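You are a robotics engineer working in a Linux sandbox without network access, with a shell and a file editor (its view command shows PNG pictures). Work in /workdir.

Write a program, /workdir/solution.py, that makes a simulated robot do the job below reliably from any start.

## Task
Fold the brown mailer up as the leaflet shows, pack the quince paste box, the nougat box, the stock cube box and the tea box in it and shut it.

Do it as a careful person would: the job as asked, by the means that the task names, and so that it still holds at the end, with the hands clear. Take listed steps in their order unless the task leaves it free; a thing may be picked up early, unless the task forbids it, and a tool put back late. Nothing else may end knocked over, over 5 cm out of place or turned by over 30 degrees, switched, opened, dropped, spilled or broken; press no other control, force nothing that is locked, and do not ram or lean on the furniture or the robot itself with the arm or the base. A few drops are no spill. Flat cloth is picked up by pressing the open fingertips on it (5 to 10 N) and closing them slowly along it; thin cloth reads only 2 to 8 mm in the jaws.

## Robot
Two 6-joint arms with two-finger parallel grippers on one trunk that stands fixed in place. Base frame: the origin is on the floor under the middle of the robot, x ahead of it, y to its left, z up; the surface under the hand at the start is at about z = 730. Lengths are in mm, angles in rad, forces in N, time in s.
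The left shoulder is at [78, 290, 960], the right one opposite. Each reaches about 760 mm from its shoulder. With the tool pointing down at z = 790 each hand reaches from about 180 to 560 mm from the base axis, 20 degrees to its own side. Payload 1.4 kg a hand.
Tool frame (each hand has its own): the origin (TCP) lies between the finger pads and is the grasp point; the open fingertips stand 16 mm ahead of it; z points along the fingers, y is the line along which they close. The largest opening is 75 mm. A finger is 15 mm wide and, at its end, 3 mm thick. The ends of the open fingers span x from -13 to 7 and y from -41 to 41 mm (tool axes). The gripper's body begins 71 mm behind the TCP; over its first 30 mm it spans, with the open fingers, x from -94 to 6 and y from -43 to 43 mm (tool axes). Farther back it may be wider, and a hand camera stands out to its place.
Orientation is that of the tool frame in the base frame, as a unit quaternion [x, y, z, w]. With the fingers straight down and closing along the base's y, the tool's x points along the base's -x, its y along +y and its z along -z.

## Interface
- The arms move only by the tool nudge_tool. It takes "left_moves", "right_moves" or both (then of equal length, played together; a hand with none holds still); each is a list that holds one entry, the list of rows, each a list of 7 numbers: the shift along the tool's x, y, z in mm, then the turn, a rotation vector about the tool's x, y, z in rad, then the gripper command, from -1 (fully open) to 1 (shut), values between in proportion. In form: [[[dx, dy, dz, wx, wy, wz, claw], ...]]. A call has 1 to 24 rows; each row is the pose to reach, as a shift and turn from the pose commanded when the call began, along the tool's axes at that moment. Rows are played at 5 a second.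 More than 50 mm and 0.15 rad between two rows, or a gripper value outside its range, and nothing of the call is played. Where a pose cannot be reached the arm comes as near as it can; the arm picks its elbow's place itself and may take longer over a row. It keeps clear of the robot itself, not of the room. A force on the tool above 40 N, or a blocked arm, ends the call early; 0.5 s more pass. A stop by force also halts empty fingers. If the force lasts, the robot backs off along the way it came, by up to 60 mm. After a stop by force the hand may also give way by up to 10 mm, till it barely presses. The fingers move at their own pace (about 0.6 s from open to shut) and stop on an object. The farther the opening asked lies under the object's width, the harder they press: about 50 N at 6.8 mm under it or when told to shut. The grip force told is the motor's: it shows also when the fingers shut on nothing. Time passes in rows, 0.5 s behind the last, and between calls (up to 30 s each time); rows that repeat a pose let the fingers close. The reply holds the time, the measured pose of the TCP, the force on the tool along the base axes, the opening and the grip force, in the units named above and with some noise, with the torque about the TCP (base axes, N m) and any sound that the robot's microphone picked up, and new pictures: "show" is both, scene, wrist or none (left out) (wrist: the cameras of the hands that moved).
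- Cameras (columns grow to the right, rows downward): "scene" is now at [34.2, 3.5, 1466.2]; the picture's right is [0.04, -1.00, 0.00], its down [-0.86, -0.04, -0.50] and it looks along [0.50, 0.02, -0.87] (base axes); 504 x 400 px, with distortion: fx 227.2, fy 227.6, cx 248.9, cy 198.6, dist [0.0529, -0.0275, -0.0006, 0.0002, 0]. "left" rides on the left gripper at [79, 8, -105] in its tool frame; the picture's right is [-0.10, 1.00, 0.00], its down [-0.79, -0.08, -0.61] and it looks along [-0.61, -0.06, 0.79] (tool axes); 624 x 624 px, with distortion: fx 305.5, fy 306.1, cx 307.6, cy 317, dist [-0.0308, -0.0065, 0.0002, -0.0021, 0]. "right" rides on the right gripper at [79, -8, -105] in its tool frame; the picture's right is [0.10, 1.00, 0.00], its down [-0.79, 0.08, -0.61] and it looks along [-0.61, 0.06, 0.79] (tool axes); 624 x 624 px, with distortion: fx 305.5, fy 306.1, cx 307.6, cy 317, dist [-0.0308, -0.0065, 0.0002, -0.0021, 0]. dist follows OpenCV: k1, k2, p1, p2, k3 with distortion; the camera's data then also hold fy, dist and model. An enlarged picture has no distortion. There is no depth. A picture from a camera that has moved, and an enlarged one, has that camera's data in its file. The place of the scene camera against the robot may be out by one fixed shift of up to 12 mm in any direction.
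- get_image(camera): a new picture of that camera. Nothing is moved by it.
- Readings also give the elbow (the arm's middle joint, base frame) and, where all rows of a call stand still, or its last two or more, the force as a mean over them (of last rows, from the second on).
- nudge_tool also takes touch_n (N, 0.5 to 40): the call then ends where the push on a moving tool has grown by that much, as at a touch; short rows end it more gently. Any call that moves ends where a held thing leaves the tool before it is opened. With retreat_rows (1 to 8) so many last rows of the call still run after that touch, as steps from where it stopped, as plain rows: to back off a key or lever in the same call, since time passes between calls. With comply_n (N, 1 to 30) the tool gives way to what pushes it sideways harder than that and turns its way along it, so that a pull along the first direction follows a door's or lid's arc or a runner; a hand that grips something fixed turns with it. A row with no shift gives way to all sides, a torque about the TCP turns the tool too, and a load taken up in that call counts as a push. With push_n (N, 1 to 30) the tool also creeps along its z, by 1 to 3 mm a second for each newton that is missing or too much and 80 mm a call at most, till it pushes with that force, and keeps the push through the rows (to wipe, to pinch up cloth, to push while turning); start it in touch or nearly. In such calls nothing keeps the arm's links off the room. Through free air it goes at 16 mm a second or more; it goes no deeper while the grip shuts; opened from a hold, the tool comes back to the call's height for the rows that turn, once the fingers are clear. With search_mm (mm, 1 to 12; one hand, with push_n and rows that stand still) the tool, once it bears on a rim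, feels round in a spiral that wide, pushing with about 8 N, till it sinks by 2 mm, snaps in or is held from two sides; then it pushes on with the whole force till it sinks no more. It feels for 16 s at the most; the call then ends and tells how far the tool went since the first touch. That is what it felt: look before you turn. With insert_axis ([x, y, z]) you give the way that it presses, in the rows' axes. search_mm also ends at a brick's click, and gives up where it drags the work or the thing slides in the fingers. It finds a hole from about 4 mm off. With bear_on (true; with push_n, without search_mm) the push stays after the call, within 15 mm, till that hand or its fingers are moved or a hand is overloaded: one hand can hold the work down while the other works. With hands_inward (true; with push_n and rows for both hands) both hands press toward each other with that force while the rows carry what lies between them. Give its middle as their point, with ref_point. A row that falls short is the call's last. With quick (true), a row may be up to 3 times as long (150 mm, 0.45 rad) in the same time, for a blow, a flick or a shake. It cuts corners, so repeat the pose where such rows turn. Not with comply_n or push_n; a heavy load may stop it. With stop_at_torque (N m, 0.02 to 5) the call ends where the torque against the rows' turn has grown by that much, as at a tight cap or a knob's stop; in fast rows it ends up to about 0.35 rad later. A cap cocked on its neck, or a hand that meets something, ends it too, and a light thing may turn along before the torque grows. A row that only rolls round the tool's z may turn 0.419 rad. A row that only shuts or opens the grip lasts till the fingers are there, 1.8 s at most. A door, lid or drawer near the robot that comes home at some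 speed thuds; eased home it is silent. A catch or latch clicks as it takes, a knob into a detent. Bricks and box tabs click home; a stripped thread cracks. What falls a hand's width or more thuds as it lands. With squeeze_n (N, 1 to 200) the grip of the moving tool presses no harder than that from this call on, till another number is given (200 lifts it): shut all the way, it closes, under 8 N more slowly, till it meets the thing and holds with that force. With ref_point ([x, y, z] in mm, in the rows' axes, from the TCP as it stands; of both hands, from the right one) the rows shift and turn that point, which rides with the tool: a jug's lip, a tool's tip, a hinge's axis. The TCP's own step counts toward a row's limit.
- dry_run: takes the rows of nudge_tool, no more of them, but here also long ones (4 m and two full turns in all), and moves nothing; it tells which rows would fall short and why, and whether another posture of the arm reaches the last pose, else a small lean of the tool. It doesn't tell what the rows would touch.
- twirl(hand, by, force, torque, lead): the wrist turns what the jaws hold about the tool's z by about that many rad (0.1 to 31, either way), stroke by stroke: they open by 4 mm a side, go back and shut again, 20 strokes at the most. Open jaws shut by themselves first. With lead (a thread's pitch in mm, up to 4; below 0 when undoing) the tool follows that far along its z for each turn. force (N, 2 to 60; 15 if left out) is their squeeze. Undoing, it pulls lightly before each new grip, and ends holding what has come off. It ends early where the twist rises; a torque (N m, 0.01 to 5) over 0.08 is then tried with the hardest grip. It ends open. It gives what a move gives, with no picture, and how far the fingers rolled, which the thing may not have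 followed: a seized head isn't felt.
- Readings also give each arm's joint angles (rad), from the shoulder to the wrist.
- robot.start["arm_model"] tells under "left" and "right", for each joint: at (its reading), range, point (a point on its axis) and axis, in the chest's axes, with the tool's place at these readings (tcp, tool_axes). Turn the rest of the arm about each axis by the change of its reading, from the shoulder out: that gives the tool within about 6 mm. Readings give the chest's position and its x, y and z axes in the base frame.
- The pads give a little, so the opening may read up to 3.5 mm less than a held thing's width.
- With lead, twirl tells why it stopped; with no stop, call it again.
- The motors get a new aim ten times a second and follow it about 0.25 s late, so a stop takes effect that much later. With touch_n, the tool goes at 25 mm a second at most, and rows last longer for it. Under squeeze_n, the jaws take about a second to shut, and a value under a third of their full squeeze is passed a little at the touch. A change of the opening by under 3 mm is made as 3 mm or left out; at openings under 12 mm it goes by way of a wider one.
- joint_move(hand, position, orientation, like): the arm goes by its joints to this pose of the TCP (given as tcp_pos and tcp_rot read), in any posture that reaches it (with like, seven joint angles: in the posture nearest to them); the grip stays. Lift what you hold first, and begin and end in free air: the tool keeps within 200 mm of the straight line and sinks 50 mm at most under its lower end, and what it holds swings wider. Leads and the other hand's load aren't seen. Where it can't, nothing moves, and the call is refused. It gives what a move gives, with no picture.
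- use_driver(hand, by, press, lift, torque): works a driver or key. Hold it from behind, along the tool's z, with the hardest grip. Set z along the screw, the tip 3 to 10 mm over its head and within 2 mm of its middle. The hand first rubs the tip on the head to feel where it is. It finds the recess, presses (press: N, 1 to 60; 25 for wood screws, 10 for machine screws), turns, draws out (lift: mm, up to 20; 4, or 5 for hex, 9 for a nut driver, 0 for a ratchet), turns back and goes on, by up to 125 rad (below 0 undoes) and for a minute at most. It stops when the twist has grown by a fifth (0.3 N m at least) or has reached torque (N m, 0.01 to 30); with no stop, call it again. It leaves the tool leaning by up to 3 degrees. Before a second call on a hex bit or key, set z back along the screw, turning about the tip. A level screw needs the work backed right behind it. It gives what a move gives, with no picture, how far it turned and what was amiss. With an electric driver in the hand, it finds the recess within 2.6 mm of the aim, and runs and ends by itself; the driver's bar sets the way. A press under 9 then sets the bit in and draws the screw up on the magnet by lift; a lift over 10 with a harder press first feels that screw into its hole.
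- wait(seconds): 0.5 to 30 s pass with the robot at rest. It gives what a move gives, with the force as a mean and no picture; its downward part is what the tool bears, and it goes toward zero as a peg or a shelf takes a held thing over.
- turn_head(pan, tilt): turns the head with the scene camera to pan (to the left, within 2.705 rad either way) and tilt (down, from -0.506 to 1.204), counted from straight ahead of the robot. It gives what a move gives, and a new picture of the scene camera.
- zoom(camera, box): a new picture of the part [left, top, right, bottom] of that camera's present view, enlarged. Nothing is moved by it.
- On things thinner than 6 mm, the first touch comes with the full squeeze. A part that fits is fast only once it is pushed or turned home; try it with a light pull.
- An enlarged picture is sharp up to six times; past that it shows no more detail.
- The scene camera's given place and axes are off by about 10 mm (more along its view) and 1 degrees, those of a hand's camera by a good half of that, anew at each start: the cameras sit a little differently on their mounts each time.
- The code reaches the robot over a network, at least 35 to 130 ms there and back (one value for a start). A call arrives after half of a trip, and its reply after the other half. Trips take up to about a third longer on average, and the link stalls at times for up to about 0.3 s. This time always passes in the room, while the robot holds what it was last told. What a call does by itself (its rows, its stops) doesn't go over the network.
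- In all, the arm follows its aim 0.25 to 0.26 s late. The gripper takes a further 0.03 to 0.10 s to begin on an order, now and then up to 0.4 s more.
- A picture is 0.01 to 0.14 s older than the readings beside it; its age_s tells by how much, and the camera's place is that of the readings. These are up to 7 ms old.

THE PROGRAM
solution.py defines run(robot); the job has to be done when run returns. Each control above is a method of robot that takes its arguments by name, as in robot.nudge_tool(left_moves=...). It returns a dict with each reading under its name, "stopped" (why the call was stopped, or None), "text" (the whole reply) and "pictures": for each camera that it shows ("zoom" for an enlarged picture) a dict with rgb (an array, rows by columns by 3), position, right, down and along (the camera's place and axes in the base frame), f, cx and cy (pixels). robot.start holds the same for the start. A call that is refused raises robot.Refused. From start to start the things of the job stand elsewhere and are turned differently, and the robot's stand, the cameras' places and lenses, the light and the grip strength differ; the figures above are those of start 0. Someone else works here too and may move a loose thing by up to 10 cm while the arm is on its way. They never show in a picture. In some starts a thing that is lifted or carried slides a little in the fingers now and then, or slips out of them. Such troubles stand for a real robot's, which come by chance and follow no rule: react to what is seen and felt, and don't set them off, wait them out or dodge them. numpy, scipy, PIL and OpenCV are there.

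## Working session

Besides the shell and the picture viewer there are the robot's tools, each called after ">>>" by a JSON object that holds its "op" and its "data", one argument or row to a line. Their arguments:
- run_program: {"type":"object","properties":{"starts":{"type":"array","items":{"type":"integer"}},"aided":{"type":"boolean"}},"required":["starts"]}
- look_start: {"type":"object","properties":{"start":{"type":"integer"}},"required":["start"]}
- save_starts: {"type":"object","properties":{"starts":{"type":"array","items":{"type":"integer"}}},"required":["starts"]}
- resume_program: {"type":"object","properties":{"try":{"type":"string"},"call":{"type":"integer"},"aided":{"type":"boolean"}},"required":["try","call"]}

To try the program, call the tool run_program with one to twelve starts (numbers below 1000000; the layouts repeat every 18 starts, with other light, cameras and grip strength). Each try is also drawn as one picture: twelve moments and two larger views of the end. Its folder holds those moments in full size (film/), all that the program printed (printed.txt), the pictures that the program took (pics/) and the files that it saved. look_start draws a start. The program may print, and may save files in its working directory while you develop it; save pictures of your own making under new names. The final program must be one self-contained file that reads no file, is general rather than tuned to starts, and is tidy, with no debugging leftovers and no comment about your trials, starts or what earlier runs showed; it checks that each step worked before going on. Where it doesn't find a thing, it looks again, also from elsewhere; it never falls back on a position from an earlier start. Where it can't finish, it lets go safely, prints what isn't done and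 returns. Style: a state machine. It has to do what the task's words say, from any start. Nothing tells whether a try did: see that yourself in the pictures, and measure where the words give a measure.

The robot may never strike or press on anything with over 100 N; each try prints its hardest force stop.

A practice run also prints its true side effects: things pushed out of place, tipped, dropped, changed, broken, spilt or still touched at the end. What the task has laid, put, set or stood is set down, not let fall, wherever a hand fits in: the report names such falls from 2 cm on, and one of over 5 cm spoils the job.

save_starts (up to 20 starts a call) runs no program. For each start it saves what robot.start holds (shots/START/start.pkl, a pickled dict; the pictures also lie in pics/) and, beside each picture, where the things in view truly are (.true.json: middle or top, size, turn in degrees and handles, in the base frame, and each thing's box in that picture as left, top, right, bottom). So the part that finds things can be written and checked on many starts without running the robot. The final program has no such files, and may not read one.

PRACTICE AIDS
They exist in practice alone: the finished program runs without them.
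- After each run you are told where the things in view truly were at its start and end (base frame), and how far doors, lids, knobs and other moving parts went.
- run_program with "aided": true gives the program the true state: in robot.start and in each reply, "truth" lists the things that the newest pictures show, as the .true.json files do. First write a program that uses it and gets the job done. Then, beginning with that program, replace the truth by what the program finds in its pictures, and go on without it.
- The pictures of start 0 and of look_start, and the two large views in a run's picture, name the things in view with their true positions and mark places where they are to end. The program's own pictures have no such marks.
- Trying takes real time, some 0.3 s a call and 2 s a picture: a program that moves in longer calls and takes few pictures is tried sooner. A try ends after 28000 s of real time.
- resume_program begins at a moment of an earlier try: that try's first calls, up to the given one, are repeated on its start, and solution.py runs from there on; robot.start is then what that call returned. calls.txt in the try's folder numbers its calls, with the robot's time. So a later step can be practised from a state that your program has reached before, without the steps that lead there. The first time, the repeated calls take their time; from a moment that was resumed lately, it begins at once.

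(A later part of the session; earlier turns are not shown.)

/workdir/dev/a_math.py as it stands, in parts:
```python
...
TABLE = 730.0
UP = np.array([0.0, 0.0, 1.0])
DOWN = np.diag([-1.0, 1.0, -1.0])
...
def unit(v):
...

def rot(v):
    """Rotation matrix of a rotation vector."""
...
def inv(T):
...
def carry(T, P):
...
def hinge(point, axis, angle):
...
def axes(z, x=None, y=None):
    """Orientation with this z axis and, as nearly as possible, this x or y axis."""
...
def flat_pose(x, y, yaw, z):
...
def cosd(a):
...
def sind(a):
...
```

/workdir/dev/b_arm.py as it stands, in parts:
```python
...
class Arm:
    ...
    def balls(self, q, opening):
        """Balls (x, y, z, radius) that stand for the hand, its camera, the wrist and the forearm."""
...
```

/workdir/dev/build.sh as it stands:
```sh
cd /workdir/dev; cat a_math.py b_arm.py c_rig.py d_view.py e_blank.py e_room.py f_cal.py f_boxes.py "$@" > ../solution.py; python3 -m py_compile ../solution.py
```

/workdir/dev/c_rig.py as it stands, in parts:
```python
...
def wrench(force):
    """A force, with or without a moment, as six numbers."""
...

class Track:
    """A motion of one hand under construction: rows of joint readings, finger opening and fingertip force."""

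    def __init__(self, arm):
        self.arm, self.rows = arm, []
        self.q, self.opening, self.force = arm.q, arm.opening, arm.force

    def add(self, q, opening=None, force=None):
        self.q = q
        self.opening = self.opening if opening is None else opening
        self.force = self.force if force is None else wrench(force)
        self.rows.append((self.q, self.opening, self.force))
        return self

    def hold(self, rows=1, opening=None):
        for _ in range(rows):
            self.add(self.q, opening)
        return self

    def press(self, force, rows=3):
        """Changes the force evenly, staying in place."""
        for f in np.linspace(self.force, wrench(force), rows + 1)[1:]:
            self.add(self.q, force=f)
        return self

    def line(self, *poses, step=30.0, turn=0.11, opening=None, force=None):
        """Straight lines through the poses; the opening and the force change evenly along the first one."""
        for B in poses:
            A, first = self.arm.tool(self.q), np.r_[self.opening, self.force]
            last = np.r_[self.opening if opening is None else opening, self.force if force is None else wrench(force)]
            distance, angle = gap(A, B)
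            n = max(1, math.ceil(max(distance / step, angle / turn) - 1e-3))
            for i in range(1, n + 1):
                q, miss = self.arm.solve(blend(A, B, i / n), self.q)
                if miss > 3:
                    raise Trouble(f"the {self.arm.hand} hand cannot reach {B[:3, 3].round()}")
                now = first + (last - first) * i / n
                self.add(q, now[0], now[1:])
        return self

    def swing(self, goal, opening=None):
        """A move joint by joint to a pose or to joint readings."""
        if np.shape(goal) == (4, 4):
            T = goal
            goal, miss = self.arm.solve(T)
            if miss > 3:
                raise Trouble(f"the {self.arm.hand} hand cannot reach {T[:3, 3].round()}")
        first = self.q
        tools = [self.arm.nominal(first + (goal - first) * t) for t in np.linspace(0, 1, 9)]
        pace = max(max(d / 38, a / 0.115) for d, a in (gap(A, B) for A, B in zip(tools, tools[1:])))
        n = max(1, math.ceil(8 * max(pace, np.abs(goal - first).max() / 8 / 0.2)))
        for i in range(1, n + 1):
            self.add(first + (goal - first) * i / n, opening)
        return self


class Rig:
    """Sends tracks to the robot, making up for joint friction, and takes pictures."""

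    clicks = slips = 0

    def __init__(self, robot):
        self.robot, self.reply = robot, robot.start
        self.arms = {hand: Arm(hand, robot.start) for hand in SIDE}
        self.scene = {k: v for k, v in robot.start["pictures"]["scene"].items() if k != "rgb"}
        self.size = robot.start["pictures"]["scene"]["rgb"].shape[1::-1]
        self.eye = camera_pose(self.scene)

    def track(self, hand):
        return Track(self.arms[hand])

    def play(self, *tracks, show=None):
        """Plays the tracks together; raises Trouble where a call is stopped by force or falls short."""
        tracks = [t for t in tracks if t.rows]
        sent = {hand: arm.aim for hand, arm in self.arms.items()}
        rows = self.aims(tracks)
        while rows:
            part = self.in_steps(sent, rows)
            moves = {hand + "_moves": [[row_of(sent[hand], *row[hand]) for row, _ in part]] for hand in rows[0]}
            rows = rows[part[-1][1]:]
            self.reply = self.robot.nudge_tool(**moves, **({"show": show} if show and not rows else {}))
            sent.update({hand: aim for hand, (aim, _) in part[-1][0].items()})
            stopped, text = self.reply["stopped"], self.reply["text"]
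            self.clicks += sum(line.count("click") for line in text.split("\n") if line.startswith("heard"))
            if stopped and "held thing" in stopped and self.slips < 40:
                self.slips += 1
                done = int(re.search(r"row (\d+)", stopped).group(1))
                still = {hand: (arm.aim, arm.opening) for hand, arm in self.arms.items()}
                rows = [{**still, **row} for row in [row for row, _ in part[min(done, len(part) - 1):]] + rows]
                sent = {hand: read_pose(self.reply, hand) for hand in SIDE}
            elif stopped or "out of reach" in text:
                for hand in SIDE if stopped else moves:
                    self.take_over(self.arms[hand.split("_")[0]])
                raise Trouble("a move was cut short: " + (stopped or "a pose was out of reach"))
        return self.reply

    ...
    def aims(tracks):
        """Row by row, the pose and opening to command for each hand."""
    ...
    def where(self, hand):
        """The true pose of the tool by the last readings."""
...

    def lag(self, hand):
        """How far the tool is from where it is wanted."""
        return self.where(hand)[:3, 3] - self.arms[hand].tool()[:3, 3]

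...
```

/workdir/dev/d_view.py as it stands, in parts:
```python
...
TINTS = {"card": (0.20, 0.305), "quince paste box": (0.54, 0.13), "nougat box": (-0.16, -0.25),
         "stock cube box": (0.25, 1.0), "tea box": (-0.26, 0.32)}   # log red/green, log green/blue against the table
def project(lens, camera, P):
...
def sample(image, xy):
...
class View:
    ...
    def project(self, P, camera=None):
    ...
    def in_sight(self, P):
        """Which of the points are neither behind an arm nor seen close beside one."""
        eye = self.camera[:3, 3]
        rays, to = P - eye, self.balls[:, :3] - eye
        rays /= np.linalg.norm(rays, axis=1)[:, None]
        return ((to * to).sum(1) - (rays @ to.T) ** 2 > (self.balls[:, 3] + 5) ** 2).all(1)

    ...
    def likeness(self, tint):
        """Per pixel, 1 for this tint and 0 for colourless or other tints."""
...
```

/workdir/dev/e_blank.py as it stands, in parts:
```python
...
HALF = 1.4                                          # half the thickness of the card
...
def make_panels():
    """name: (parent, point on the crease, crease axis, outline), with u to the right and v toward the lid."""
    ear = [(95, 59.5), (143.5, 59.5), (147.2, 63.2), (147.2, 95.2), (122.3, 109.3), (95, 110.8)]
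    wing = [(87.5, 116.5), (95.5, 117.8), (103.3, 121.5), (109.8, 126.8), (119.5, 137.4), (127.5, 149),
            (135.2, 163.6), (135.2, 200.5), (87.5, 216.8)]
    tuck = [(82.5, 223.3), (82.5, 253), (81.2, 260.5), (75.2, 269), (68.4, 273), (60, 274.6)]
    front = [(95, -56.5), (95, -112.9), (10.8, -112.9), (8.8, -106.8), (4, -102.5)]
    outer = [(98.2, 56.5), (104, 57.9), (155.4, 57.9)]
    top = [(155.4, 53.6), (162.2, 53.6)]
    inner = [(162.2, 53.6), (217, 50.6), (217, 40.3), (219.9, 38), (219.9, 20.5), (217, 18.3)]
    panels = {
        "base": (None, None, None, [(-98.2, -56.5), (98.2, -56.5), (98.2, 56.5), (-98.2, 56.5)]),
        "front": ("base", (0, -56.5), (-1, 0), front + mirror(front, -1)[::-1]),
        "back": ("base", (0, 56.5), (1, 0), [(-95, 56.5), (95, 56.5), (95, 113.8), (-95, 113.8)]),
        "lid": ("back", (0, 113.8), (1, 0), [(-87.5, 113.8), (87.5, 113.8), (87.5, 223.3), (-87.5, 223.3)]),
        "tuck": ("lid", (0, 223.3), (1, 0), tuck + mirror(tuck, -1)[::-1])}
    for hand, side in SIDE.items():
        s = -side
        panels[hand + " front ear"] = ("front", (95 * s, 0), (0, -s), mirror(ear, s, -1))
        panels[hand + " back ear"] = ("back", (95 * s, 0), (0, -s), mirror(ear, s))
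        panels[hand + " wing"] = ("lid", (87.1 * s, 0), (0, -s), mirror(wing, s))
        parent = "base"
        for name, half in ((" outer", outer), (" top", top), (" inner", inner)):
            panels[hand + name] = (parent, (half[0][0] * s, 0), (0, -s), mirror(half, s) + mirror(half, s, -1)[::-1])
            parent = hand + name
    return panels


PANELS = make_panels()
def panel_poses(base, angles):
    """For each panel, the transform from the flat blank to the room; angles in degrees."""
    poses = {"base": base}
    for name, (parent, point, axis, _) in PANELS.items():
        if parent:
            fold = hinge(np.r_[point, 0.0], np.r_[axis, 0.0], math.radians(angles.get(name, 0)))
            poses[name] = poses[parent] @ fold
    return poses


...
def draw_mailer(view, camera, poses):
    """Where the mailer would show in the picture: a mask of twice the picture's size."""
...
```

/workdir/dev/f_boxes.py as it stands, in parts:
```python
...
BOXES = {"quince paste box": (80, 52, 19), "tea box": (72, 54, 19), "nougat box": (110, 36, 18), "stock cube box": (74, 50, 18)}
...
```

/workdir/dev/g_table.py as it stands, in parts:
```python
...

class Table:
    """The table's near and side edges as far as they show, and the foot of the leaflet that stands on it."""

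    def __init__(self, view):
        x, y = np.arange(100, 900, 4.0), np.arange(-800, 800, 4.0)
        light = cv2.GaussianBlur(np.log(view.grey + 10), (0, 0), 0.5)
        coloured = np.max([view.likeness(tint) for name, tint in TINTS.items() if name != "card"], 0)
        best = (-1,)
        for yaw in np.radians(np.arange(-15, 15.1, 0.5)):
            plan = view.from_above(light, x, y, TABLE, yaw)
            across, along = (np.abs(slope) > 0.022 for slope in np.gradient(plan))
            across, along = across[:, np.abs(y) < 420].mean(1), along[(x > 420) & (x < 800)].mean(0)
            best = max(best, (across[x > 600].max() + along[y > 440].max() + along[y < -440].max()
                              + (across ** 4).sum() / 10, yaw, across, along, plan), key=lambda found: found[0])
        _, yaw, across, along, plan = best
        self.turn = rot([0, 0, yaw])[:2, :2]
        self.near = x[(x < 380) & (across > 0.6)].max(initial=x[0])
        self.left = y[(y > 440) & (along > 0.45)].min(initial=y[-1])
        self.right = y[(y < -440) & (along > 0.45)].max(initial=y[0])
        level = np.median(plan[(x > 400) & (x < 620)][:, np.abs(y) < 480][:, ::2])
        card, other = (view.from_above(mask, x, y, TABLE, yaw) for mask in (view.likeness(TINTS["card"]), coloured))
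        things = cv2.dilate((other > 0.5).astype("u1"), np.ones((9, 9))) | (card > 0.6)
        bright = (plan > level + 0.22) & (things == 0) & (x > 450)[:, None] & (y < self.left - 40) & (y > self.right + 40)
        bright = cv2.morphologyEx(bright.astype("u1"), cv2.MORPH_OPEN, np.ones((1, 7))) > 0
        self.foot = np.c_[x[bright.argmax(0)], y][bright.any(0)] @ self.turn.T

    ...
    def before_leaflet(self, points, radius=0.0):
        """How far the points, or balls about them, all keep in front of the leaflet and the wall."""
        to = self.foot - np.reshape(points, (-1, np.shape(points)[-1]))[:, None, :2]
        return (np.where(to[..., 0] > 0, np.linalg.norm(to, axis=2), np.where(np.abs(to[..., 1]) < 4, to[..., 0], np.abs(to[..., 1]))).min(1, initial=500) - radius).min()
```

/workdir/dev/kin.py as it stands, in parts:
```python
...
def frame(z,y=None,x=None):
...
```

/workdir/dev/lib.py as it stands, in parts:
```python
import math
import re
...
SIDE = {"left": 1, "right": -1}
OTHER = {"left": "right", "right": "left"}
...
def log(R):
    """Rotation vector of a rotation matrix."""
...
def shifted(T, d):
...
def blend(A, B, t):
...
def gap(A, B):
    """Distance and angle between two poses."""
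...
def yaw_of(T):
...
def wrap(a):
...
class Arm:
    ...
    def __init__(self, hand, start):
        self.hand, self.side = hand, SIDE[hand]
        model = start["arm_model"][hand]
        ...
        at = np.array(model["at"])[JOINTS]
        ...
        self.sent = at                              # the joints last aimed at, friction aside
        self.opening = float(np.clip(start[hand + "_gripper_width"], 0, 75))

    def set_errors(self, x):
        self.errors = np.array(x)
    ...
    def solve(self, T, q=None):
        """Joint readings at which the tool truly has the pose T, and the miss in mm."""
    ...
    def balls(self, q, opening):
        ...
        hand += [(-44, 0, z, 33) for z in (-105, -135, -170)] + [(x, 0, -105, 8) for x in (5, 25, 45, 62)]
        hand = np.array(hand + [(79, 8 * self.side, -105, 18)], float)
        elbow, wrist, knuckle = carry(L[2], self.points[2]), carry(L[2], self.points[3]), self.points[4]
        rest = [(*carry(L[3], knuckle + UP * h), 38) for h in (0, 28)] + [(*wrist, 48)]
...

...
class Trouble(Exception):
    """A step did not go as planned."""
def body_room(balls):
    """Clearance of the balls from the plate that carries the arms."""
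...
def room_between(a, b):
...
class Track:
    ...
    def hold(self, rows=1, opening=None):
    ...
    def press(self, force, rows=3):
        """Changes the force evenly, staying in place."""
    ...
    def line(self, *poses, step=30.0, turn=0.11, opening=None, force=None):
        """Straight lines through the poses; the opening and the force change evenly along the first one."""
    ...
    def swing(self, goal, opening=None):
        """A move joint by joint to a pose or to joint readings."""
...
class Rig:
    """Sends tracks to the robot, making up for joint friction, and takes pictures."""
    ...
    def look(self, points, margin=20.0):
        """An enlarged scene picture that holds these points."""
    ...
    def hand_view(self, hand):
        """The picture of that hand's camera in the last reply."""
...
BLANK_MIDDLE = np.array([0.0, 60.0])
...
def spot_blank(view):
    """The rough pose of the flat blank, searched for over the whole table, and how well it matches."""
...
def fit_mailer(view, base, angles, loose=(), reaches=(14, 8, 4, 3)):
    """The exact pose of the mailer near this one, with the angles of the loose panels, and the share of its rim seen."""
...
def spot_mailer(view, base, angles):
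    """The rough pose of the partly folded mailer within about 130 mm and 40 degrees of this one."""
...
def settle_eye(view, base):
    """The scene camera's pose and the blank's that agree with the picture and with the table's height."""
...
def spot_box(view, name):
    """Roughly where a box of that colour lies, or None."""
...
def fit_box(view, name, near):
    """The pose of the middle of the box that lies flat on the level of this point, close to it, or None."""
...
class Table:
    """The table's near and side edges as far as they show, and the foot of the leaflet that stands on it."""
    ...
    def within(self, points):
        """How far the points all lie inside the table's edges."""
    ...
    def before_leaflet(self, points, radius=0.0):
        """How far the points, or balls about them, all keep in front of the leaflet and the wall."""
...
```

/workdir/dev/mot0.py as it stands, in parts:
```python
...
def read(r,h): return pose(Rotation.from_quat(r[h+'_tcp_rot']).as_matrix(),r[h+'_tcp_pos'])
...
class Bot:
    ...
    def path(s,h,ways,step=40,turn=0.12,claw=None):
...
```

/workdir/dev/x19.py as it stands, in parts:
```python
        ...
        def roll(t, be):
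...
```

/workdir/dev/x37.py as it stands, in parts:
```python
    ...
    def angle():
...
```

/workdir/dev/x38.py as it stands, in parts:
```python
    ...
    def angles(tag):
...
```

```bash
cd /workdir/dev; mkdir -p old; cp a_math.py b_arm.py c_rig.py d_view.py e_blank.py e_room.py f_cal.py f_boxes.py z_dev.py old/; mv x*.py y_*.py r*.py m1.py m2.py e1.py e2.py g_job0.py old_*.py mot0.py vis0.py kin.py old/
python3 - <<'EOF'
import re
def sub(f, a, b):
    s = open(f).read(); assert a in s, (f, a); open(f, 'w').write(s.replace(a, b))
# table
sub('g_table.py', '''            across, along = (np.abs(slope) > 0.022 for slope in np.gradient(plan))
            across, along = across[:, np.abs(y) < 420].mean(1), along[(x > 420) & (x < 800)].mean(0)
            best = max(best, (across[x > 600].max() + along[y > 440].max() + along[y < -440].max()
                              + (across ** 4).sum() / 10, yaw, across, along, plan), key=lambda found: found[0])
        _, yaw, across, along, plan = best
        self.turn = rot([0, 0, yaw])[:2, :2]
        self.near = x[(x < 380) & (across > 0.6)].max(initial=x[0])
''', '''            outward, sideways = np.gradient(plan)
            across = (outward < -0.022)[:, np.abs(y) < 480].mean(1)         # the floor is brighter than the table
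            along = (np.abs(sideways) > 0.022)[(x > 420) & (x < 800)].mean(0)
            score = across[x < 380].max() + along[y > 440].max() + along[y < -440].max()
            best = max(best, (score, yaw, across, along, plan), key=lambda found: found[0])
        _, yaw, across, along, plan = best
        self.turn = rot([0, 0, yaw])[:2, :2]
        self.near = x[(x < 380) & (across > 0.45)].max(initial=HIDDEN)
''')
sub('g_table.py', 'class Table:', 'HIDDEN = 215.0                                      # the robot\'s own plate hides the table up to here\n\n\nclass Table:')
sub('g_table.py', '''        return (np.where(to[..., 0] > 0, np.linalg.norm(to, axis=2), np.where(np.abs(to[..., 1]) < 4, to[..., 0], np.abs(to[..., 1]))).min(1, initial=500) - radius).min()''',
'''        behind = np.where(np.abs(to[..., 1]) < 4, to[..., 0], np.abs(to[..., 1]))
        return (np.where(to[..., 0] > 0, np.linalg.norm(to, axis=2), behind).min(1, initial=500) - radius).min()''')
# panels hang on the back crease
sub('e_blank.py', '''"base": (None, None, None, [''', '''"base": (None, (0, 56.5), (-1, 0), [''')
sub('e_blank.py', '''"back": ("base", (0, 56.5)''', '''"back": (None, (0, 56.5)''')
sub('e_blank.py', '''with u to the right and v toward the lid."""''', '''with u to the right and v toward the lid.

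    The crease between base and back wall stays on the table, and the angles of both are counted from the table."""''')
sub('e_blank.py', '''    poses = {"base": base}
    for name, (parent, point, axis, _) in PANELS.items():
        if parent:
            fold = hinge(np.r_[point, 0.0], np.r_[axis, 0.0], math.radians(angles.get(name, 0)))
            poses[name] = poses[parent] @ fold
    return poses''', '''    poses = {}
    for name, (parent, point, axis, _) in PANELS.items():
        poses[name] = poses.get(parent, base)
        if angles.get(name):
            poses[name] = poses[name] @ hinge(np.r_[point, 0.0], np.r_[axis, 0.0], math.radians(angles[name]))
    return poses''')
# tracks in a frame
sub('c_rig.py', '''class Track:
    """A motion of one hand under construction: rows of joint readings, finger opening and fingertip force."""

    def __init__(self, arm):
        self.arm, self.rows = arm, []
        self.q, self.opening, self.force = arm.q, arm.opening, arm.force

    def add(self, q, opening=None, force=None):
        self.q = q
        self.opening = self.opening if opening is None else opening
        self.force = self.force if force is None else wrench(force)
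''', '''class Frame:
    """Axes in which tool poses and forces are given; with side -1 they are mirrored from right to left."""

    def __init__(self, origin=np.eye(4), side=1):
        self.origin, self.side = origin @ np.diag([side, 1, 1, 1.0]), side

    def pose(self, T):
        return self.origin @ T @ np.diag([1, self.side, 1, 1.0])

    def load(self, force):
        R, force = self.origin[:3, :3], wrench(force)
        return np.r_[R @ force[:3], self.side * R @ force[3:]]


class Track:
    """A motion of one hand under construction: rows of joint readings, finger opening and fingertip force."""

    def __init__(self, arm, frame=Frame()):
        self.arm, self.frame, self.rows = arm, frame, []
        self.q, self.opening, self.force = arm.q, arm.opening, arm.force

    def add(self, q, opening=None, force=None):
        self.q = q
        self.opening = self.opening if opening is None else opening
        self.force = self.force if force is None else force
''')
sub('c_rig.py', 'np.linspace(self.force, wrench(force), rows + 1)', 'np.linspace(self.force, self.frame.load(force), rows + 1)')
sub('c_rig.py', '''        for B in poses:
            A, first''', '''        for B in map(self.frame.pose, poses):
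            A, first''')
sub('c_rig.py', 'self.force if force is None else wrench(force)]', 'self.force if force is None else self.frame.load(force)]')
sub('c_rig.py', '''            T = goal
            goal, miss''', '''            T = self.frame.pose(goal)
            goal, miss''')
sub('c_rig.py', '''    def track(self, hand):
        return Track(self.arms[hand])

    def play(self, *tracks, show=None):
        """Plays the tracks together; raises Trouble where a call is stopped by force or falls short."""
''', '''    def track(self, hand, frame=Frame()):
        return Track(self.arms[hand], frame)

    def play(self, *tracks, show=None, carrying=False):
        """Plays the tracks together; raises Trouble where a call is stopped or falls short.

        Card that gives way between the fingers stops a call like a dropped thing; unless carrying, the rows go on."""
''')
sub('c_rig.py', '''            if stopped and "held thing" in stopped and self.slips < 40:
                self.slips += 1
''', '''            if stopped and "held thing" in stopped and not carrying and resumed < 8:
                resumed += 1
''')
sub('c_rig.py', '''        rows = self.aims(tracks)
        while rows:''', '''        rows, resumed = self.aims(tracks), 0
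        while rows:''')
sub('c_rig.py', '''    clicks = slips = 0

''', '')
sub('c_rig.py', '''        self.robot, self.reply = robot, robot.start
''', '''        self.robot, self.reply, self.clicks = robot, robot.start, 0
''')
sub('c_rig.py', '''    def lag(self, hand):''', '''    def width(self, hand):
        return self.reply[hand + "_gripper_width"]

    def lag(self, hand):''')
EOF
cat > e_room.py <<'EOF'


def card_shown(view, base, angles, name, trial):
    """The share of card in that part of the picture where the panel would show only at the trial angle."""
    now, then = (draw_mailer(view, view.camera, panel_poses(base, a))[::2, ::2] for a in (angles, {**angles, name: trial}))
    only = (then > 0) & (cv2.dilate(now, np.ones((9, 9), "u1")) == 0)
    return view.likeness(TINTS["card"])[only].mean() if only.sum() > 30 else 0.0


def room_to_panels(balls, poses):
    """The clearance of the balls from the mailer."""
    room = np.inf
    for name, T in poses.items():
        P, a = carry(inv(T), balls[:, :3]), np.array(PANELS[name][3], float)
        edge, to = np.roll(a, -1, 0) - a, P[:, None, :2] - a
        along = np.clip((to * edge).sum(2) / (edge * edge).sum(1), 0, 1)
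        beside = np.linalg.norm(to - along[..., None] * edge, axis=2).min(1)
        turn = edge[:, 0] * to[..., 1] - edge[:, 1] * to[..., 0]
        crossing = ((to[..., 1] >= 0) != (to[..., 1] >= edge[:, 1])) & (turn * edge[:, 1] > 0)
        beside[crossing.sum(1) % 2 == 1] = 0
        room = min(room, (np.hypot(beside, P[:, 2]) - balls[:, 3]).min() - HALF)
    return room


def corners(base, angles):
    """The corners of all panels."""
    return np.concatenate([carry(T, [(u, v, 0) for u, v in PANELS[name][3]]) for name, T in panel_poses(base, angles).items()])


def standing(x, y, turn):
    """The pose of the mailer with its base at x, y and its lid turned from straight ahead by so many degrees."""
    return flat_pose(x, y, math.radians(turn - 90), TABLE + HALF)

EOF
cat >> f_boxes.py <<'EOF'


def box_balls(name, box):
    """Balls that stand for a box."""
    length, width, height = BOXES[name]
    points = [(x, y, 0) for x in np.linspace(9 - length / 2, length / 2 - 9, 5) for y in np.linspace(9 - width / 2, width / 2 - 9, 3)]
    return np.c_[carry(box, points), np.full(len(points), height / 2 + 2)]


def box_shown(view, name, box):
    """The share of the box's top that has its colour in the picture, if it has this pose."""
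    length, width, height = BOXES[name]
    top = [(x, y, height / 2) for x in np.linspace(-0.4, 0.4, 12) * length for y in np.linspace(-0.4, 0.4, 8) * width]
    mask = cv2.morphologyEx(view.likeness(TINTS[name]), cv2.MORPH_CLOSE, np.ones((11, 11)))
    return sample(mask, view.project(carry(box, top))).mean()
EOF
cat > h_poses.py <<'EOF'


# ---------------------------------------------------------------- tool poses on the mailer
# All are in the mailer's axes u, v, w and for work from its right side; angles are in degrees.

U = np.array([1.0, 0.0, 0.0])
TIP = (0, 0, 16)
SLACK = (0, 0, 0)


def touching(R, point, place):
    """The tool pose with orientation R that puts this point of the tool at the place."""
    return pose(R, np.array(place, float) - R @ np.array(point, float))


def tilted(azimuth, tilt, roll=0.0):
    """The tool pointing down, tilted toward the azimuth and then rolled about its own z."""
    return rot(np.array([sind(azimuth), -cosd(azimuth), 0]) * math.radians(tilt)) @ DOWN @ rot([0, 0, math.radians(roll)])


def facing(d, lean):
    """The tool pointing against the direction d, its tail and its camera leaning to the right."""
    return axes(-d * cosd(lean) - U * sind(lean), x=U)


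def from_side(pitch, yaw):
    """The tool coming from the right, pitched down, its tail swung toward the front by yaw, its camera in front."""
    return axes(np.array([-cosd(pitch), 0, -sind(pitch)]), x=np.array([0, -1.0, 0])) @ rot([0, -math.radians(yaw), 0])


def slope(angle):
    """The direction that rises toward the front by this angle."""
    return np.array([0, -cosd(angle), sind(angle)])


def swung(angle, r, off):
    """A point r along a flap that is folded by the angle and off behind it: how far out and how far in it lies."""
    return r * cosd(angle) + off * sind(angle), r * sind(angle) - off * cosd(angle)


def slot_key(v, lean, flip, du=0.0, w=-0.4):
    """One fingertip in a slot of the base."""
    R = axes(np.array([lean * sind(9), 0, -cosd(9)]), x=np.array([0, -flip, 0.0]))
    return touching(R, (0, -np.sign(R[2, 1]) * 8.4, 16), (91.7 + du, v, w))


def back_pin(w):
    """The shut fingertips over the flat back wall."""
    return touching(facing(slope(132), 0), TIP, (25, 73, w))


def front_edge(v, w):
    """One fingertip against the edge of the flat front wall."""
    R = facing(slope(80), 0)
    return touching(R, (0, -np.sign(R[2, 1]) * 25, 16), (35, v, w))


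def front_grip(angle, u, r=24, tilt=0):
    """The front wall pinched r from its crease; the angles of the wall and the base count from the table."""
    return touching(facing(slope(angle), 27), TIP, np.array([u, 56.5, 0]) + 113 * slope(tilt) + r * slope(angle))


def front_load(angle, force, moment=0, r=24):
    """The load at the pinch that brings this force and this folding moment to the front crease."""
    return np.r_[force, np.cross(-r * slope(angle), force) - moment * U]


def base_load(tilt, inward, lifting):
    """The force along the tilted base, toward the back crease, and across it."""
    return lifting * slope(tilt + 90) - inward * slope(tilt)


def prop_pose(angle, off=-6.5):
    """The shut fingertips on the inside of the back ear, to bend it backward."""
    out, inward = swung(angle, 44, off)
    R = from_side(37, np.interp(-angle, (60, 140), (0, -25)))
    return touching(R, (0, 0, 14), (95 + out, 60 - inward, np.interp(-angle, (10, 60), (7.5, 14))))


def ear_pose(end, wall, angle, off=6.5):
    """The shut fingertips on the outside of an ear of the back wall (end 1) or the front wall (end -1)."""
    out, inward = swung(angle, np.interp(angle, (-30, 20), (44, 38)), off)
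    if end > 0:
        R = from_side(np.interp(angle, (-60, 0), (40, 44)), np.interp(angle, (0, 150), (2, 35)))
    else:
        R = from_side(np.interp(angle, (0, 90), (50, 70)), np.interp(angle, (0, 150), (10, 25)))
    return touching(R, (0, 0, 14), (95 + out, end * (56.5 + 24 * cosd(wall) - inward * sind(wall)), 24 * sind(wall) + inward * cosd(wall)))


def ear_push(end, wall, angle):
    return np.array([-sind(angle), -end * cosd(angle) * sind(wall), cosd(angle) * cosd(wall)])


def inner_finger(R, opening):
    """The tip of that finger which is nearer to the middle of the mailer, or the upper one."""
    return 0, -np.sign(R[0, 1]) * (opening / 2 + 1.5), 15


def side_pose(outer, inner, opening=0):
    """One fingertip behind the inner wall; the angles of the outer and the inner wall count from flat."""
    out, up = swung(inner, 30, 3.5)
    u = 98.2 + 57.2 * cosd(outer) + 6.8 * cosd((outer + inner) / 2) + out
    w = 57.2 * sind(outer) + 6.8 * sind((outer + inner) / 2) + up
    R = from_side(np.clip(inner - 40, 35, 90), np.interp(inner, (0, 120), (10, 27)))
    return touching(R, inner_finger(R, opening), (u, -12, w))


def side_push(inner):
    return np.array([-sind(inner), 0, cosd(inner)])


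def side_fork(opening, w):
    """The fingers astride the side wall, the outer one against it."""
    return touching(from_side(90, 27), TIP, (100.5 - opening / 2, -12, w))


def wing_pose(angle, opening, r=41, off=3.5, give=0.0):
    """The front fingertip behind a wing of the upright lid, the other one behind the lid."""
    R = rot([0, 0, -math.radians(3)]) @ axes(np.array([-cosd(25), 0, -sind(25)]), x=-UP)
    out, inward = swung(angle, r, off)
    return touching(R, (0, -np.sign(R[1, 1]) * (opening / 2 + 1.5), 15), (87.1 + out, 56.5 - give - inward, 115))


def wing_push(angle):
    return np.array([-sind(angle), -cosd(angle), 0])


def on_lid(lid, back, off=HALF):
    """A point of the lid, so far back from the tuck's crease and off its middle plane; at angle 0 it is upright."""
    return np.array([0, 56.5, 57.3]) + (109.5 - back) * slope(90 - lid) + off * slope(180 - lid)


def on_tuck(lid, tuck, r, off=HALF):
    """A point of the tuck, r from its crease and off its middle plane."""
    return on_lid(lid, 0, 0) + r * slope(90 - lid - tuck) + off * slope(180 - lid - tuck)


def tuck_pinch(tuck, r=29):
    lid = -tuck / 22
    u = 5 + (r - 29) * math.tan(math.radians(27))
    return touching(facing(slope(90 - lid - tuck), 27), TIP, on_tuck(lid, tuck, r, 0) + u * U)


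def tuck_load(tuck, moment, down, backward=0.0):
    return np.r_[0, backward, -down, np.cross(-29 * slope(90 - tuck), -down * UP) + moment * U]


def spanning(near, far):
    """The pose that puts the fingertips on these two points, and its opening."""
    y = unit(far - near)
    return touching(facing(np.array([0, -y[2], y[1]]), 33), (4, 0, 16), (near + far) / 2), np.linalg.norm(far - near)


def springing(angle, peak):
    """The share of its full moment with which a crease pushes back at this angle, once it was folded to the peak."""
    return np.clip((angle - 0.57 * peak + 6) / (0.43 * peak + 6), 0, 1)


def corner_load(lid, tuck, near, far, on_near, on_far):
    """The load of two fingertips that press on the tuck and on the lid with these forces."""
    near_push, far_push = -on_near * slope(180 - lid - tuck), -on_far * slope(180 - lid)
    return np.r_[near_push + far_push, np.cross((near - far) / 2, near_push - far_push)]


def corner_press(lid, tuck, r, clear=0, off=0):
    """Pose, opening and load with one fingertip on the tuck and the other level with it, behind the lid or clear of it."""
    near, back = on_tuck(lid, tuck, r, HALF + off), min(66, -r * cosd(lid + tuck) / cosd(lid))
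    far = on_lid(lid, back)
    far += (0, (far[2] - near[2]) * math.tan(math.radians(lid)) + clear, near[2] - far[2])
    on_near = 220 / r * springing(tuck, 86)
    on_far = 0 if clear else max(0, min(240, 17 * lid) - on_near * (r + 109.5 * cosd(tuck))) / (109.5 - back)
    load = corner_load(lid, tuck, near, far, on_near, on_far)
    if clear:
        far[1] = max(far[1], near[1] + 46)
    return *spanning(near, far), load


def lid_pinch(lid, opening):
    """The lid and the tuck, folded flat on it, between the fingertips."""
    return spanning(on_lid(lid, 33, HALF - opening), on_lid(lid, 33))[0]


def corner_cradle(lid, tuck, back=40):
    """Pose, opening and load with one fingertip on the tuck and one on the lid, both folded farther before."""
    near, far = on_tuck(lid, tuck, 34), on_lid(lid, back)
    on_near = 220 / 34 * springing(tuck, 168)
    on_far = max(0, 236 * springing(lid, 62) - on_near * (34 + 109.5 * cosd(tuck))) / (109.5 - back)
    return *spanning(near, far), corner_load(lid, tuck, near, far, on_near, on_far)


def lid_press(lid, pitch):
    """One fingertip on the lid, the other one swung round it by pitch."""
    far = on_lid(lid, 40)
    return spanning(far - 55 * slope(90 + pitch), far)[0]


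def box_grasp(name, tilt, depth=14):
    """In the box's axes: the fingers across the box, the tail and the camera leaning toward -x by tilt."""
    R = rot([0, -math.radians(tilt), 0]) @ DOWN
    return touching(R, TIP, (4 * sind(tilt), 0, BOXES[name][2] / 2 - depth + 6 * abs(sind(tilt))))
EOF
cat > /tmp/cmp.py <<'EOF'
import sys; sys.path.insert(0,'/workdir/dev')
import numpy as np, math
O={}; N={}
d='/workdir/dev/'
exec(''.join(open(d+'old/'+f+'.py').read() for f in 'a_math b_arm c_rig d_view e_blank e_room f_cal f_boxes g_job0 y_roll y_side y_prop y_side2 y_side3 y_side4 y_pack y_close'.split()), O)
exec(''.join(open(d+f+'.py').read() for f in 'a_math b_arm c_rig d_view e_blank e_room f_cal f_boxes g_table h_poses'.split()), N)
job=O['Job'].__new__(O['Job']); job.base=O['flat_pose'](400,20,-1.3,731.4)
def c(tag,a,b):
    e=np.abs(np.array(a)-np.array(b)).max(); print(tag,'ok' if e<0.02 else 'DIFF %.2f'%e,end='; ')
for s,hand in ((1,'right'),(-1,'left')):
    F=N['Frame'](job.base,s)
    c('grip',O['grip_front'](job,80,s,s*45),F.pose(N['front_grip'](80,45)))
    c('hl',O['hold_load'](job,80,13,200),F.load(N['front_load'](80,(0,0,-13),200)))
    for e in (-60,0,70,150):
        for end in (1,-1):
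            yaw=np.interp(e,(-60,0,150),(2,2,35) if end>0 else (10,10,25)); pitch=np.interp(e,(-60,0),(40,44)) if end>0 else np.interp(e,(0,90),(50,70))
            c('ear',O['ear_pose'](job,s,end,80,e,r=np.interp(e,(-30,20),(44,38)),pitch=pitch,yaw=yaw),F.pose(N['ear_pose'](end,80,e)))
    for to,ti,W in ((0,0,0),(50,64,0),(90,150,30),(90,180,45)): c('side',O['side_pose'](job,s,to,ti,30,W),F.pose(N['side_pose'](to,ti,W)))
    c('fork',O['fork'](job,s,20,30),F.pose(N['side_fork'](30,20)))
    c('wing',O['wing_pose'](job,s,60,55,lean=3),F.pose(N['wing_pose'](60,55,give=3)))
    c('tuck',O['tuck_pinch'](job,hand,-2,44,r=75,u=5,lean=27),F.pose(N['tuck_pinch'](44,75)))
    c('tl',O['tuck_load'](job,0,44,200,4),F.load(N['tuck_load'](44,200,4)))
    for lam,tau,cl,r in ((1,45,8,44),(17,86,4,41),(14,104,0,38),(8,150,0,37)):
        a=O['on_corner'](job,hand,lam,tau,r=r,clear=cl); b=N['corner_press'](lam,tau,r,cl); c('oc',a[0],F.pose(b[0])); c('W',a[1],b[1]); c('F',a[2],F.load(b[2]))
    c('lp',O['lid_pinch'](job,hand,30,7),F.pose(N['lid_pinch'](30,7)))
    a=O['soft_corner'](job,hand,50,112,34,40,62,168); b=N['corner_cradle'](50,112); c('sc',a[0],F.pose(b[0])); c('F',a[2],F.load(b[2]))
    C,a,b,nl,nt=O['corner'](78,90); far=C-40*a+1.4*nl; c('press',O['corner_tool'](job,hand,far-55*np.array([0,O['sind'](95),O['cosd'](95)]),far)[0],F.pose(N['lid_press'](78,95)))
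F=N['Frame'](job.base,1); c('hf',O['hold_front'](job,50,80),F.pose(N['front_grip'](80,0,tilt=50)))
be=50; c('lf',O['load_front'](job,be,8*O['cosd'](be)+2*O['sind'](be),2*O['cosd'](be)-8*O['sind'](be)),F.load(N['front_load'](be,N['base_load'](be,8,2))))
EOF
python3 /tmp/cmp.py
```

```text
grip ok; hl ok; ear ok; ear ok; ear ok; ear ok; ear ok; ear ok; ear ok; ear ok; side ok; side ok; side ok; side ok; fork ok; wing ok; tuck ok; tl ok; oc ok; W ok; F DIFF 0.52; oc ok; W ok; F ok; oc ok; W ok; F ok; oc ok; W ok; F ok; lp ok; sc ok; F ok; press ok; grip ok; hl ok; ear ok; ear ok; ear ok; ear ok; ear ok; ear ok; ear ok; ear ok; side ok; side ok; side ok; side ok; fork ok; wing ok; tuck ok; tl ok; oc ok; W ok; F DIFF 0.52; oc ok; W ok; F ok; oc ok; W ok; F ok; oc ok; W ok; F ok; lp ok; sc ok; F ok; press ok; hf ok; lf ok; 
```

```bash
cd /workdir/dev; python3 - <<'EOF'
def sub(f, a, b):
    s = open(f).read(); assert a in s, (f, a); open(f, 'w').write(s.replace(a, b))
sub('b_arm.py', '''        self.opening = float(np.clip(start[hand + "_gripper_width"], 0, 75))
''', '''        self.opening = float(np.clip(start[hand + "_gripper_width"], 0, 75))
        self.cargo = np.zeros((0, 4))               # balls for a carried box, in the tool's axes
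''')
sub('b_arm.py', '''        hand = np.array(hand + [(79, 8 * self.side, -105, 18)], float)
''', '''        hand = np.r_[hand, [(79, 8 * self.side, -105, 18)], self.cargo]
''')
sub('d_view.py', '''        """Which of the points are neither behind an arm nor seen close beside one."""''', '''        """Which of the points are neither behind an arm or the arms' plate nor seen close beside them."""''')
sub('d_view.py', '''        return ((to * to).sum(1) - (rays @ to.T) ** 2 > (self.balls[:, 3] + 5) ** 2).all(1)''',
'''        past_plate = (eye[0] + rays[:, 0] * (854 - eye[2]) / rays[:, 2] > 180) | (eye[0] > 180)
        return ((to * to).sum(1) - (rays @ to.T) ** 2 > (self.balls[:, 3] + 5) ** 2).all(1) & past_plate''')
sub('a_math.py', 'import re\n', 'import re\nfrom collections import namedtuple\n')
EOF
cat > i_bench.py <<'EOF'


# ---------------------------------------------------------------- knowing where things are, and free ways between them

TABLE_TOP = [(x, y, TABLE) for x in (150, 800) for y in (-650, 650)]
Hold = namedtuple("Hold", "hand side u r")          # a pinch on the front wall


def park_pose(hand):
    return pose(DOWN, (290, 470 * SIDE[hand], 960))


class Bench:
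    """The things on the table as last seen, and moves of the hands among them."""

    def __init__(self, robot):
        self.rig, self.table = Rig(robot), None
        self.base, self.angles = None, {}           # the mailer's pose and the angles of its panels
        self.boxes, self.packed = {}, {}            # poses of the boxes on the table, and of those in the mailer in its axes
        self.hold = None

    def frame(self, hand, side=None):
        """The mailer's axes for a hand that works from its own side, or from this one."""
        return Frame(self.base, side or -SIDE[hand])

    def track(self, hand, side=None):
        return self.rig.track(hand, self.frame(hand, side))

    def locate(self, *loose):
        """Finds the mailer and the angles of the loose panels anew; gives how far it is from where it was thought."""
        view = self.rig.look(corners(self.base, self.angles), 15)
        found = fit_mailer(view, self.base, self.angles, loose)
        if found[2] < 0.72:
            view = self.rig.look(corners(self.base, self.angles), 110)
            rough = spot_mailer(view, self.base, self.angles) if self.angles else spot_blank(self.rig.look(TABLE_TOP))[0]
            view = self.rig.look(corners(rough, self.angles), 15)
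            found = max(found, fit_mailer(view, rough, self.angles, loose), key=lambda fit: fit[2])
        if found[2] < 0.45:
            raise Trouble("the mailer is not seen as it should be")
        before = corners(self.base, self.angles)
        distance = np.linalg.norm(corners(found[0], self.angles) - before, axis=1).mean()
        self.base, self.angles = found[:2]
        if self.hold:
            frame = self.frame(self.hold.hand, self.hold.side)
            self.hold = self.hold._replace(u=carry(inv(frame.origin) @ self.rig.where(self.hold.hand), TIP)[0])
        return distance

    def undisturbed(self):
        """Whether the mailer still stands where it was seen; if not, it is found anew."""
        before = self.base, self.angles, self.hold
        if self.locate() > 6:
            return False
        self.base, self.angles, self.hold = before
        return True

    def still_shows(self, panel, *angles):
        """Whether the panel shows at one of these angles instead of the one it should have."""
        view = self.rig.look(corners(self.base, {**self.angles, panel: angles[0]}), 25)
        return max(card_shown(view, self.base, self.angles, panel, angle) for angle in angles) > 0.6

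    def find_box(self, name):
        """Finds a box on the table: from the head, and failing that with the hand cameras from either side."""
        near = spot_box(self.rig.look(TABLE_TOP), name)
        box = None if near is None else fit_box(self.rig.look(near, 75), name, near)
        for hand, y in (("left", 200), ("right", -200), ("left", 430), ("right", -430)):
            if box is None:
                self.rig.play(self.reach(hand, pose(tilted(0, 30), (330, y, 980)), 75).hold(2), show="wrist")
                view = self.rig.hand_view(hand)
                near = spot_box(view, name)
                box = None if near is None else fit_box(view, name, near)
                self.park(hand)
        if box is None:
            raise Trouble(f"the {name} is not found")
        self.boxes[name] = box

    def room(self, arm, q, opening):
        """The clearance of an arm at these joints from all that is known to stand about."""
        balls, other = arm.balls(q, opening), self.rig.arms[OTHER[arm.hand]]
        boxes = {**self.boxes, **{name: self.base @ box for name, box in self.packed.items()}}
        return min(body_room(balls), (balls[:, 2] - balls[:, 3]).min() - TABLE,
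                   room_between(balls, other.balls(other.q, other.opening)) - 10,
                   self.table.before_leaflet(balls, balls[:, 3]),
                   room_to_panels(balls, panel_poses(self.base, self.angles)),
                   *[room_between(balls, box_balls(name, box)) + 10 for name, box in boxes.items()])

    def reachable(self, hand, *poses, opening=0):
        """Whether the hand reaches all these poses, clear of the robot and the leaflet."""
        arm = self.rig.arms[hand]
        for T in poses:
            q, miss = arm.solve(T)
            balls = arm.balls(q, opening)
            if miss > 1 or body_room(balls) < 22 or self.table.before_leaflet(balls, balls[:, 3]) < 5:
                return False
        return True

    def reach(self, hand, goal, opening, frame=Frame()):
        """A track through free air to the pose."""
        arm, goal = self.rig.arms[hand], frame.pose(goal)
        end, miss = arm.solve(goal)
        if miss > 3:
            raise Trouble(f"the {hand} hand cannot reach {goal[:3, 3].round()}")
        wide = max(opening, arm.opening)
        ends, known = [(q, self.room(arm, q, wide)) for q in (arm.q, end)], {}

        def lack(a, b):
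            """By how much the way between two postures comes too close to something."""
            key = a.tobytes() + b.tobytes()
            if key not in known:
                known[key] = max(min(25, *[room - 3 + 25 * np.abs(q - at).max() for at, room in ends]) - self.room(arm, q, wide)
                                 for q in np.linspace(a, b, 2 + int(np.abs(b - a).max() / 0.08))[1:])
            return known[key]

        def ways_off(q):
            T = arm.tool(q)
            steps = [UP * h + np.array([0, arm.side * y, 0]) - T[:3, 2] * back for h, y, back in
                     ((0, 0, 70), (90, 0, 0), (40, 90, 30), (170, 40, 0), (60, 190, 0))]
            return [[]] + [[arm.solve(shifted(T, d), q)[0]] for d in steps]

        aside = [[]] + [[arm.solve(pose(tilted(0, 25), (x, arm.side * y, z)))[0]] for x, y, z in ((300, 330, 930), (330, 180, 1020))]
        leaving, coming = ways_off(arm.q), ways_off(end)
        paths = [[arm.q, *a, *m, *b, end] for a in leaving for m in aside for b in coming]
        best = (np.inf, None)
        for path in sorted(paths, key=lambda p: (np.abs(np.diff(p, axis=0)) * (2, 2, 2, 1, 1, 0.5)).max(1).sum() + 0.05 * len(p)):
            if all(lack(a, b) < best[0] for a, b in zip(path, path[1:])):
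                best = max(lack(a, b) for a, b in zip(path, path[1:])), path
                if best[0] <= 0:
                    break
        if best[0] > 15:
            raise Trouble(f"the {hand} hand finds no free way to {goal[:3, 3].round()}")
        track = self.rig.track(hand, frame)
        for q in best[1][1:]:
            track.swing(q, opening)
        return track

    def approach(self, hand, goal, opening, side=None):
        """Brings the hand to a pose in the mailer's axes, and again if the mailer was moved meanwhile."""
        for _ in range(3):
            self.rig.play(self.reach(hand, goal, opening, self.frame(hand, side)))
            if self.hold or self.undisturbed():
                return self.track(hand, side)
        raise Trouble("the mailer does not stay where it is")

    def park(self, *hands):
        for hand in hands:
            self.rig.play(self.reach(hand, park_pose(hand), 75))

    def check_pinch(self, hand, what):
        if not 1.0 < self.rig.width(hand) < 4.5:
            raise Trouble(f"the {hand} hand has missed the {what}")

    def holding(self, angle, down=0, moment=0, lift=0):
        """A track on which the holding hand keeps the front wall at this angle and presses the base down, or lifts it."""
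        hand, side, u, r = self.hold
        track = self.rig.track(hand, Frame(shifted(self.base, UP * lift), side))
        return track.line(front_grip(angle, u, r), force=front_load(angle, -down * UP, moment, r), step=8)

    def take_hold(self, hand):
        """Pinches the front wall on the hand's own side, above the boxes if there are any."""
        tilt, r = self.angles.get("base", 0), 41 if self.packed else 24
        angle = self.angles["front"] + tilt
        track = self.approach(hand, front_grip(angle, 45, 85, tilt), 30 if self.packed else 40)
        self.rig.play(track.line(front_grip(angle, 45, r, tilt), step=12).hold(1).hold(4, 0))
        self.check_pinch(hand, "front wall")
        self.hold = Hold(hand, -SIDE[hand], 45, r)
        self.rig.play(self.holding(89, 4, 100))
        self.angles.update(base=0, front=89)

    def let_go(self, angle):
        """Lets the front wall go at its resting angle and parks the hand."""
        hand, _, u, _ = self.hold
        self.rig.play(self.holding(angle).hold(3, 30).line(front_grip(angle, u, 90)))
        self.hold, self.angles["front"] = None, angle
        self.park(hand)

    def bring(self, *goals):
        """Takes the mailer through these poses by its front wall."""
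        hand, side, u, r = self.hold
        lift = UP * (3 if self.packed else 8)
        track = self.holding(89, lift=lift[2])
        for goal in goals:
            distance, angle = gap(self.base, goal)
            for share in np.linspace(0, 1, 2 + int(max(distance / 20, angle / 0.08)))[1:]:
                track.frame = Frame(shifted(blend(self.base, goal, share), lift), side)
                track.line(front_grip(89, u, r))
            self.base = goal
        track.frame = Frame(self.base, side)
        self.rig.play(track.hold(1).line(front_grip(89, u, r), step=4).hold(1))
        self.check_pinch(hand, "front wall")
        self.angles["front"] = 89

    def pick(self, name, hand, choose_grasp):
        """Lifts a box off the table, by the grasp in its axes that choose_grasp gives for its pose."""
        rig, width = self.rig, BOXES[name][1]
        for _ in range(3):
            box = self.boxes[name]
            grasp = choose_grasp(box)
            rig.play(self.reach(hand, shifted(box @ grasp, UP * 45), min(75, width + 28)).hold(2), show="wrist")
            seen = fit_box(rig.hand_view(hand), name, np.r_[box[:2, 3], TABLE])
            if seen is None:
                self.park(hand)
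                self.find_box(name)
                continue
            self.boxes[name] = seen = like(seen, box)
            if gap(seen, box)[0] < 12 and gap(seen, box)[1] < 0.15:
                break
        else:
            raise Trouble(f"the {name} is not where it was seen")
        rig.play(rig.track(hand).line(shifted(seen @ grasp, UP * 25), seen @ grasp, step=12).hold(1).hold(4, width - 7))
        if abs(rig.width(hand) - width + 1) > 3.5:
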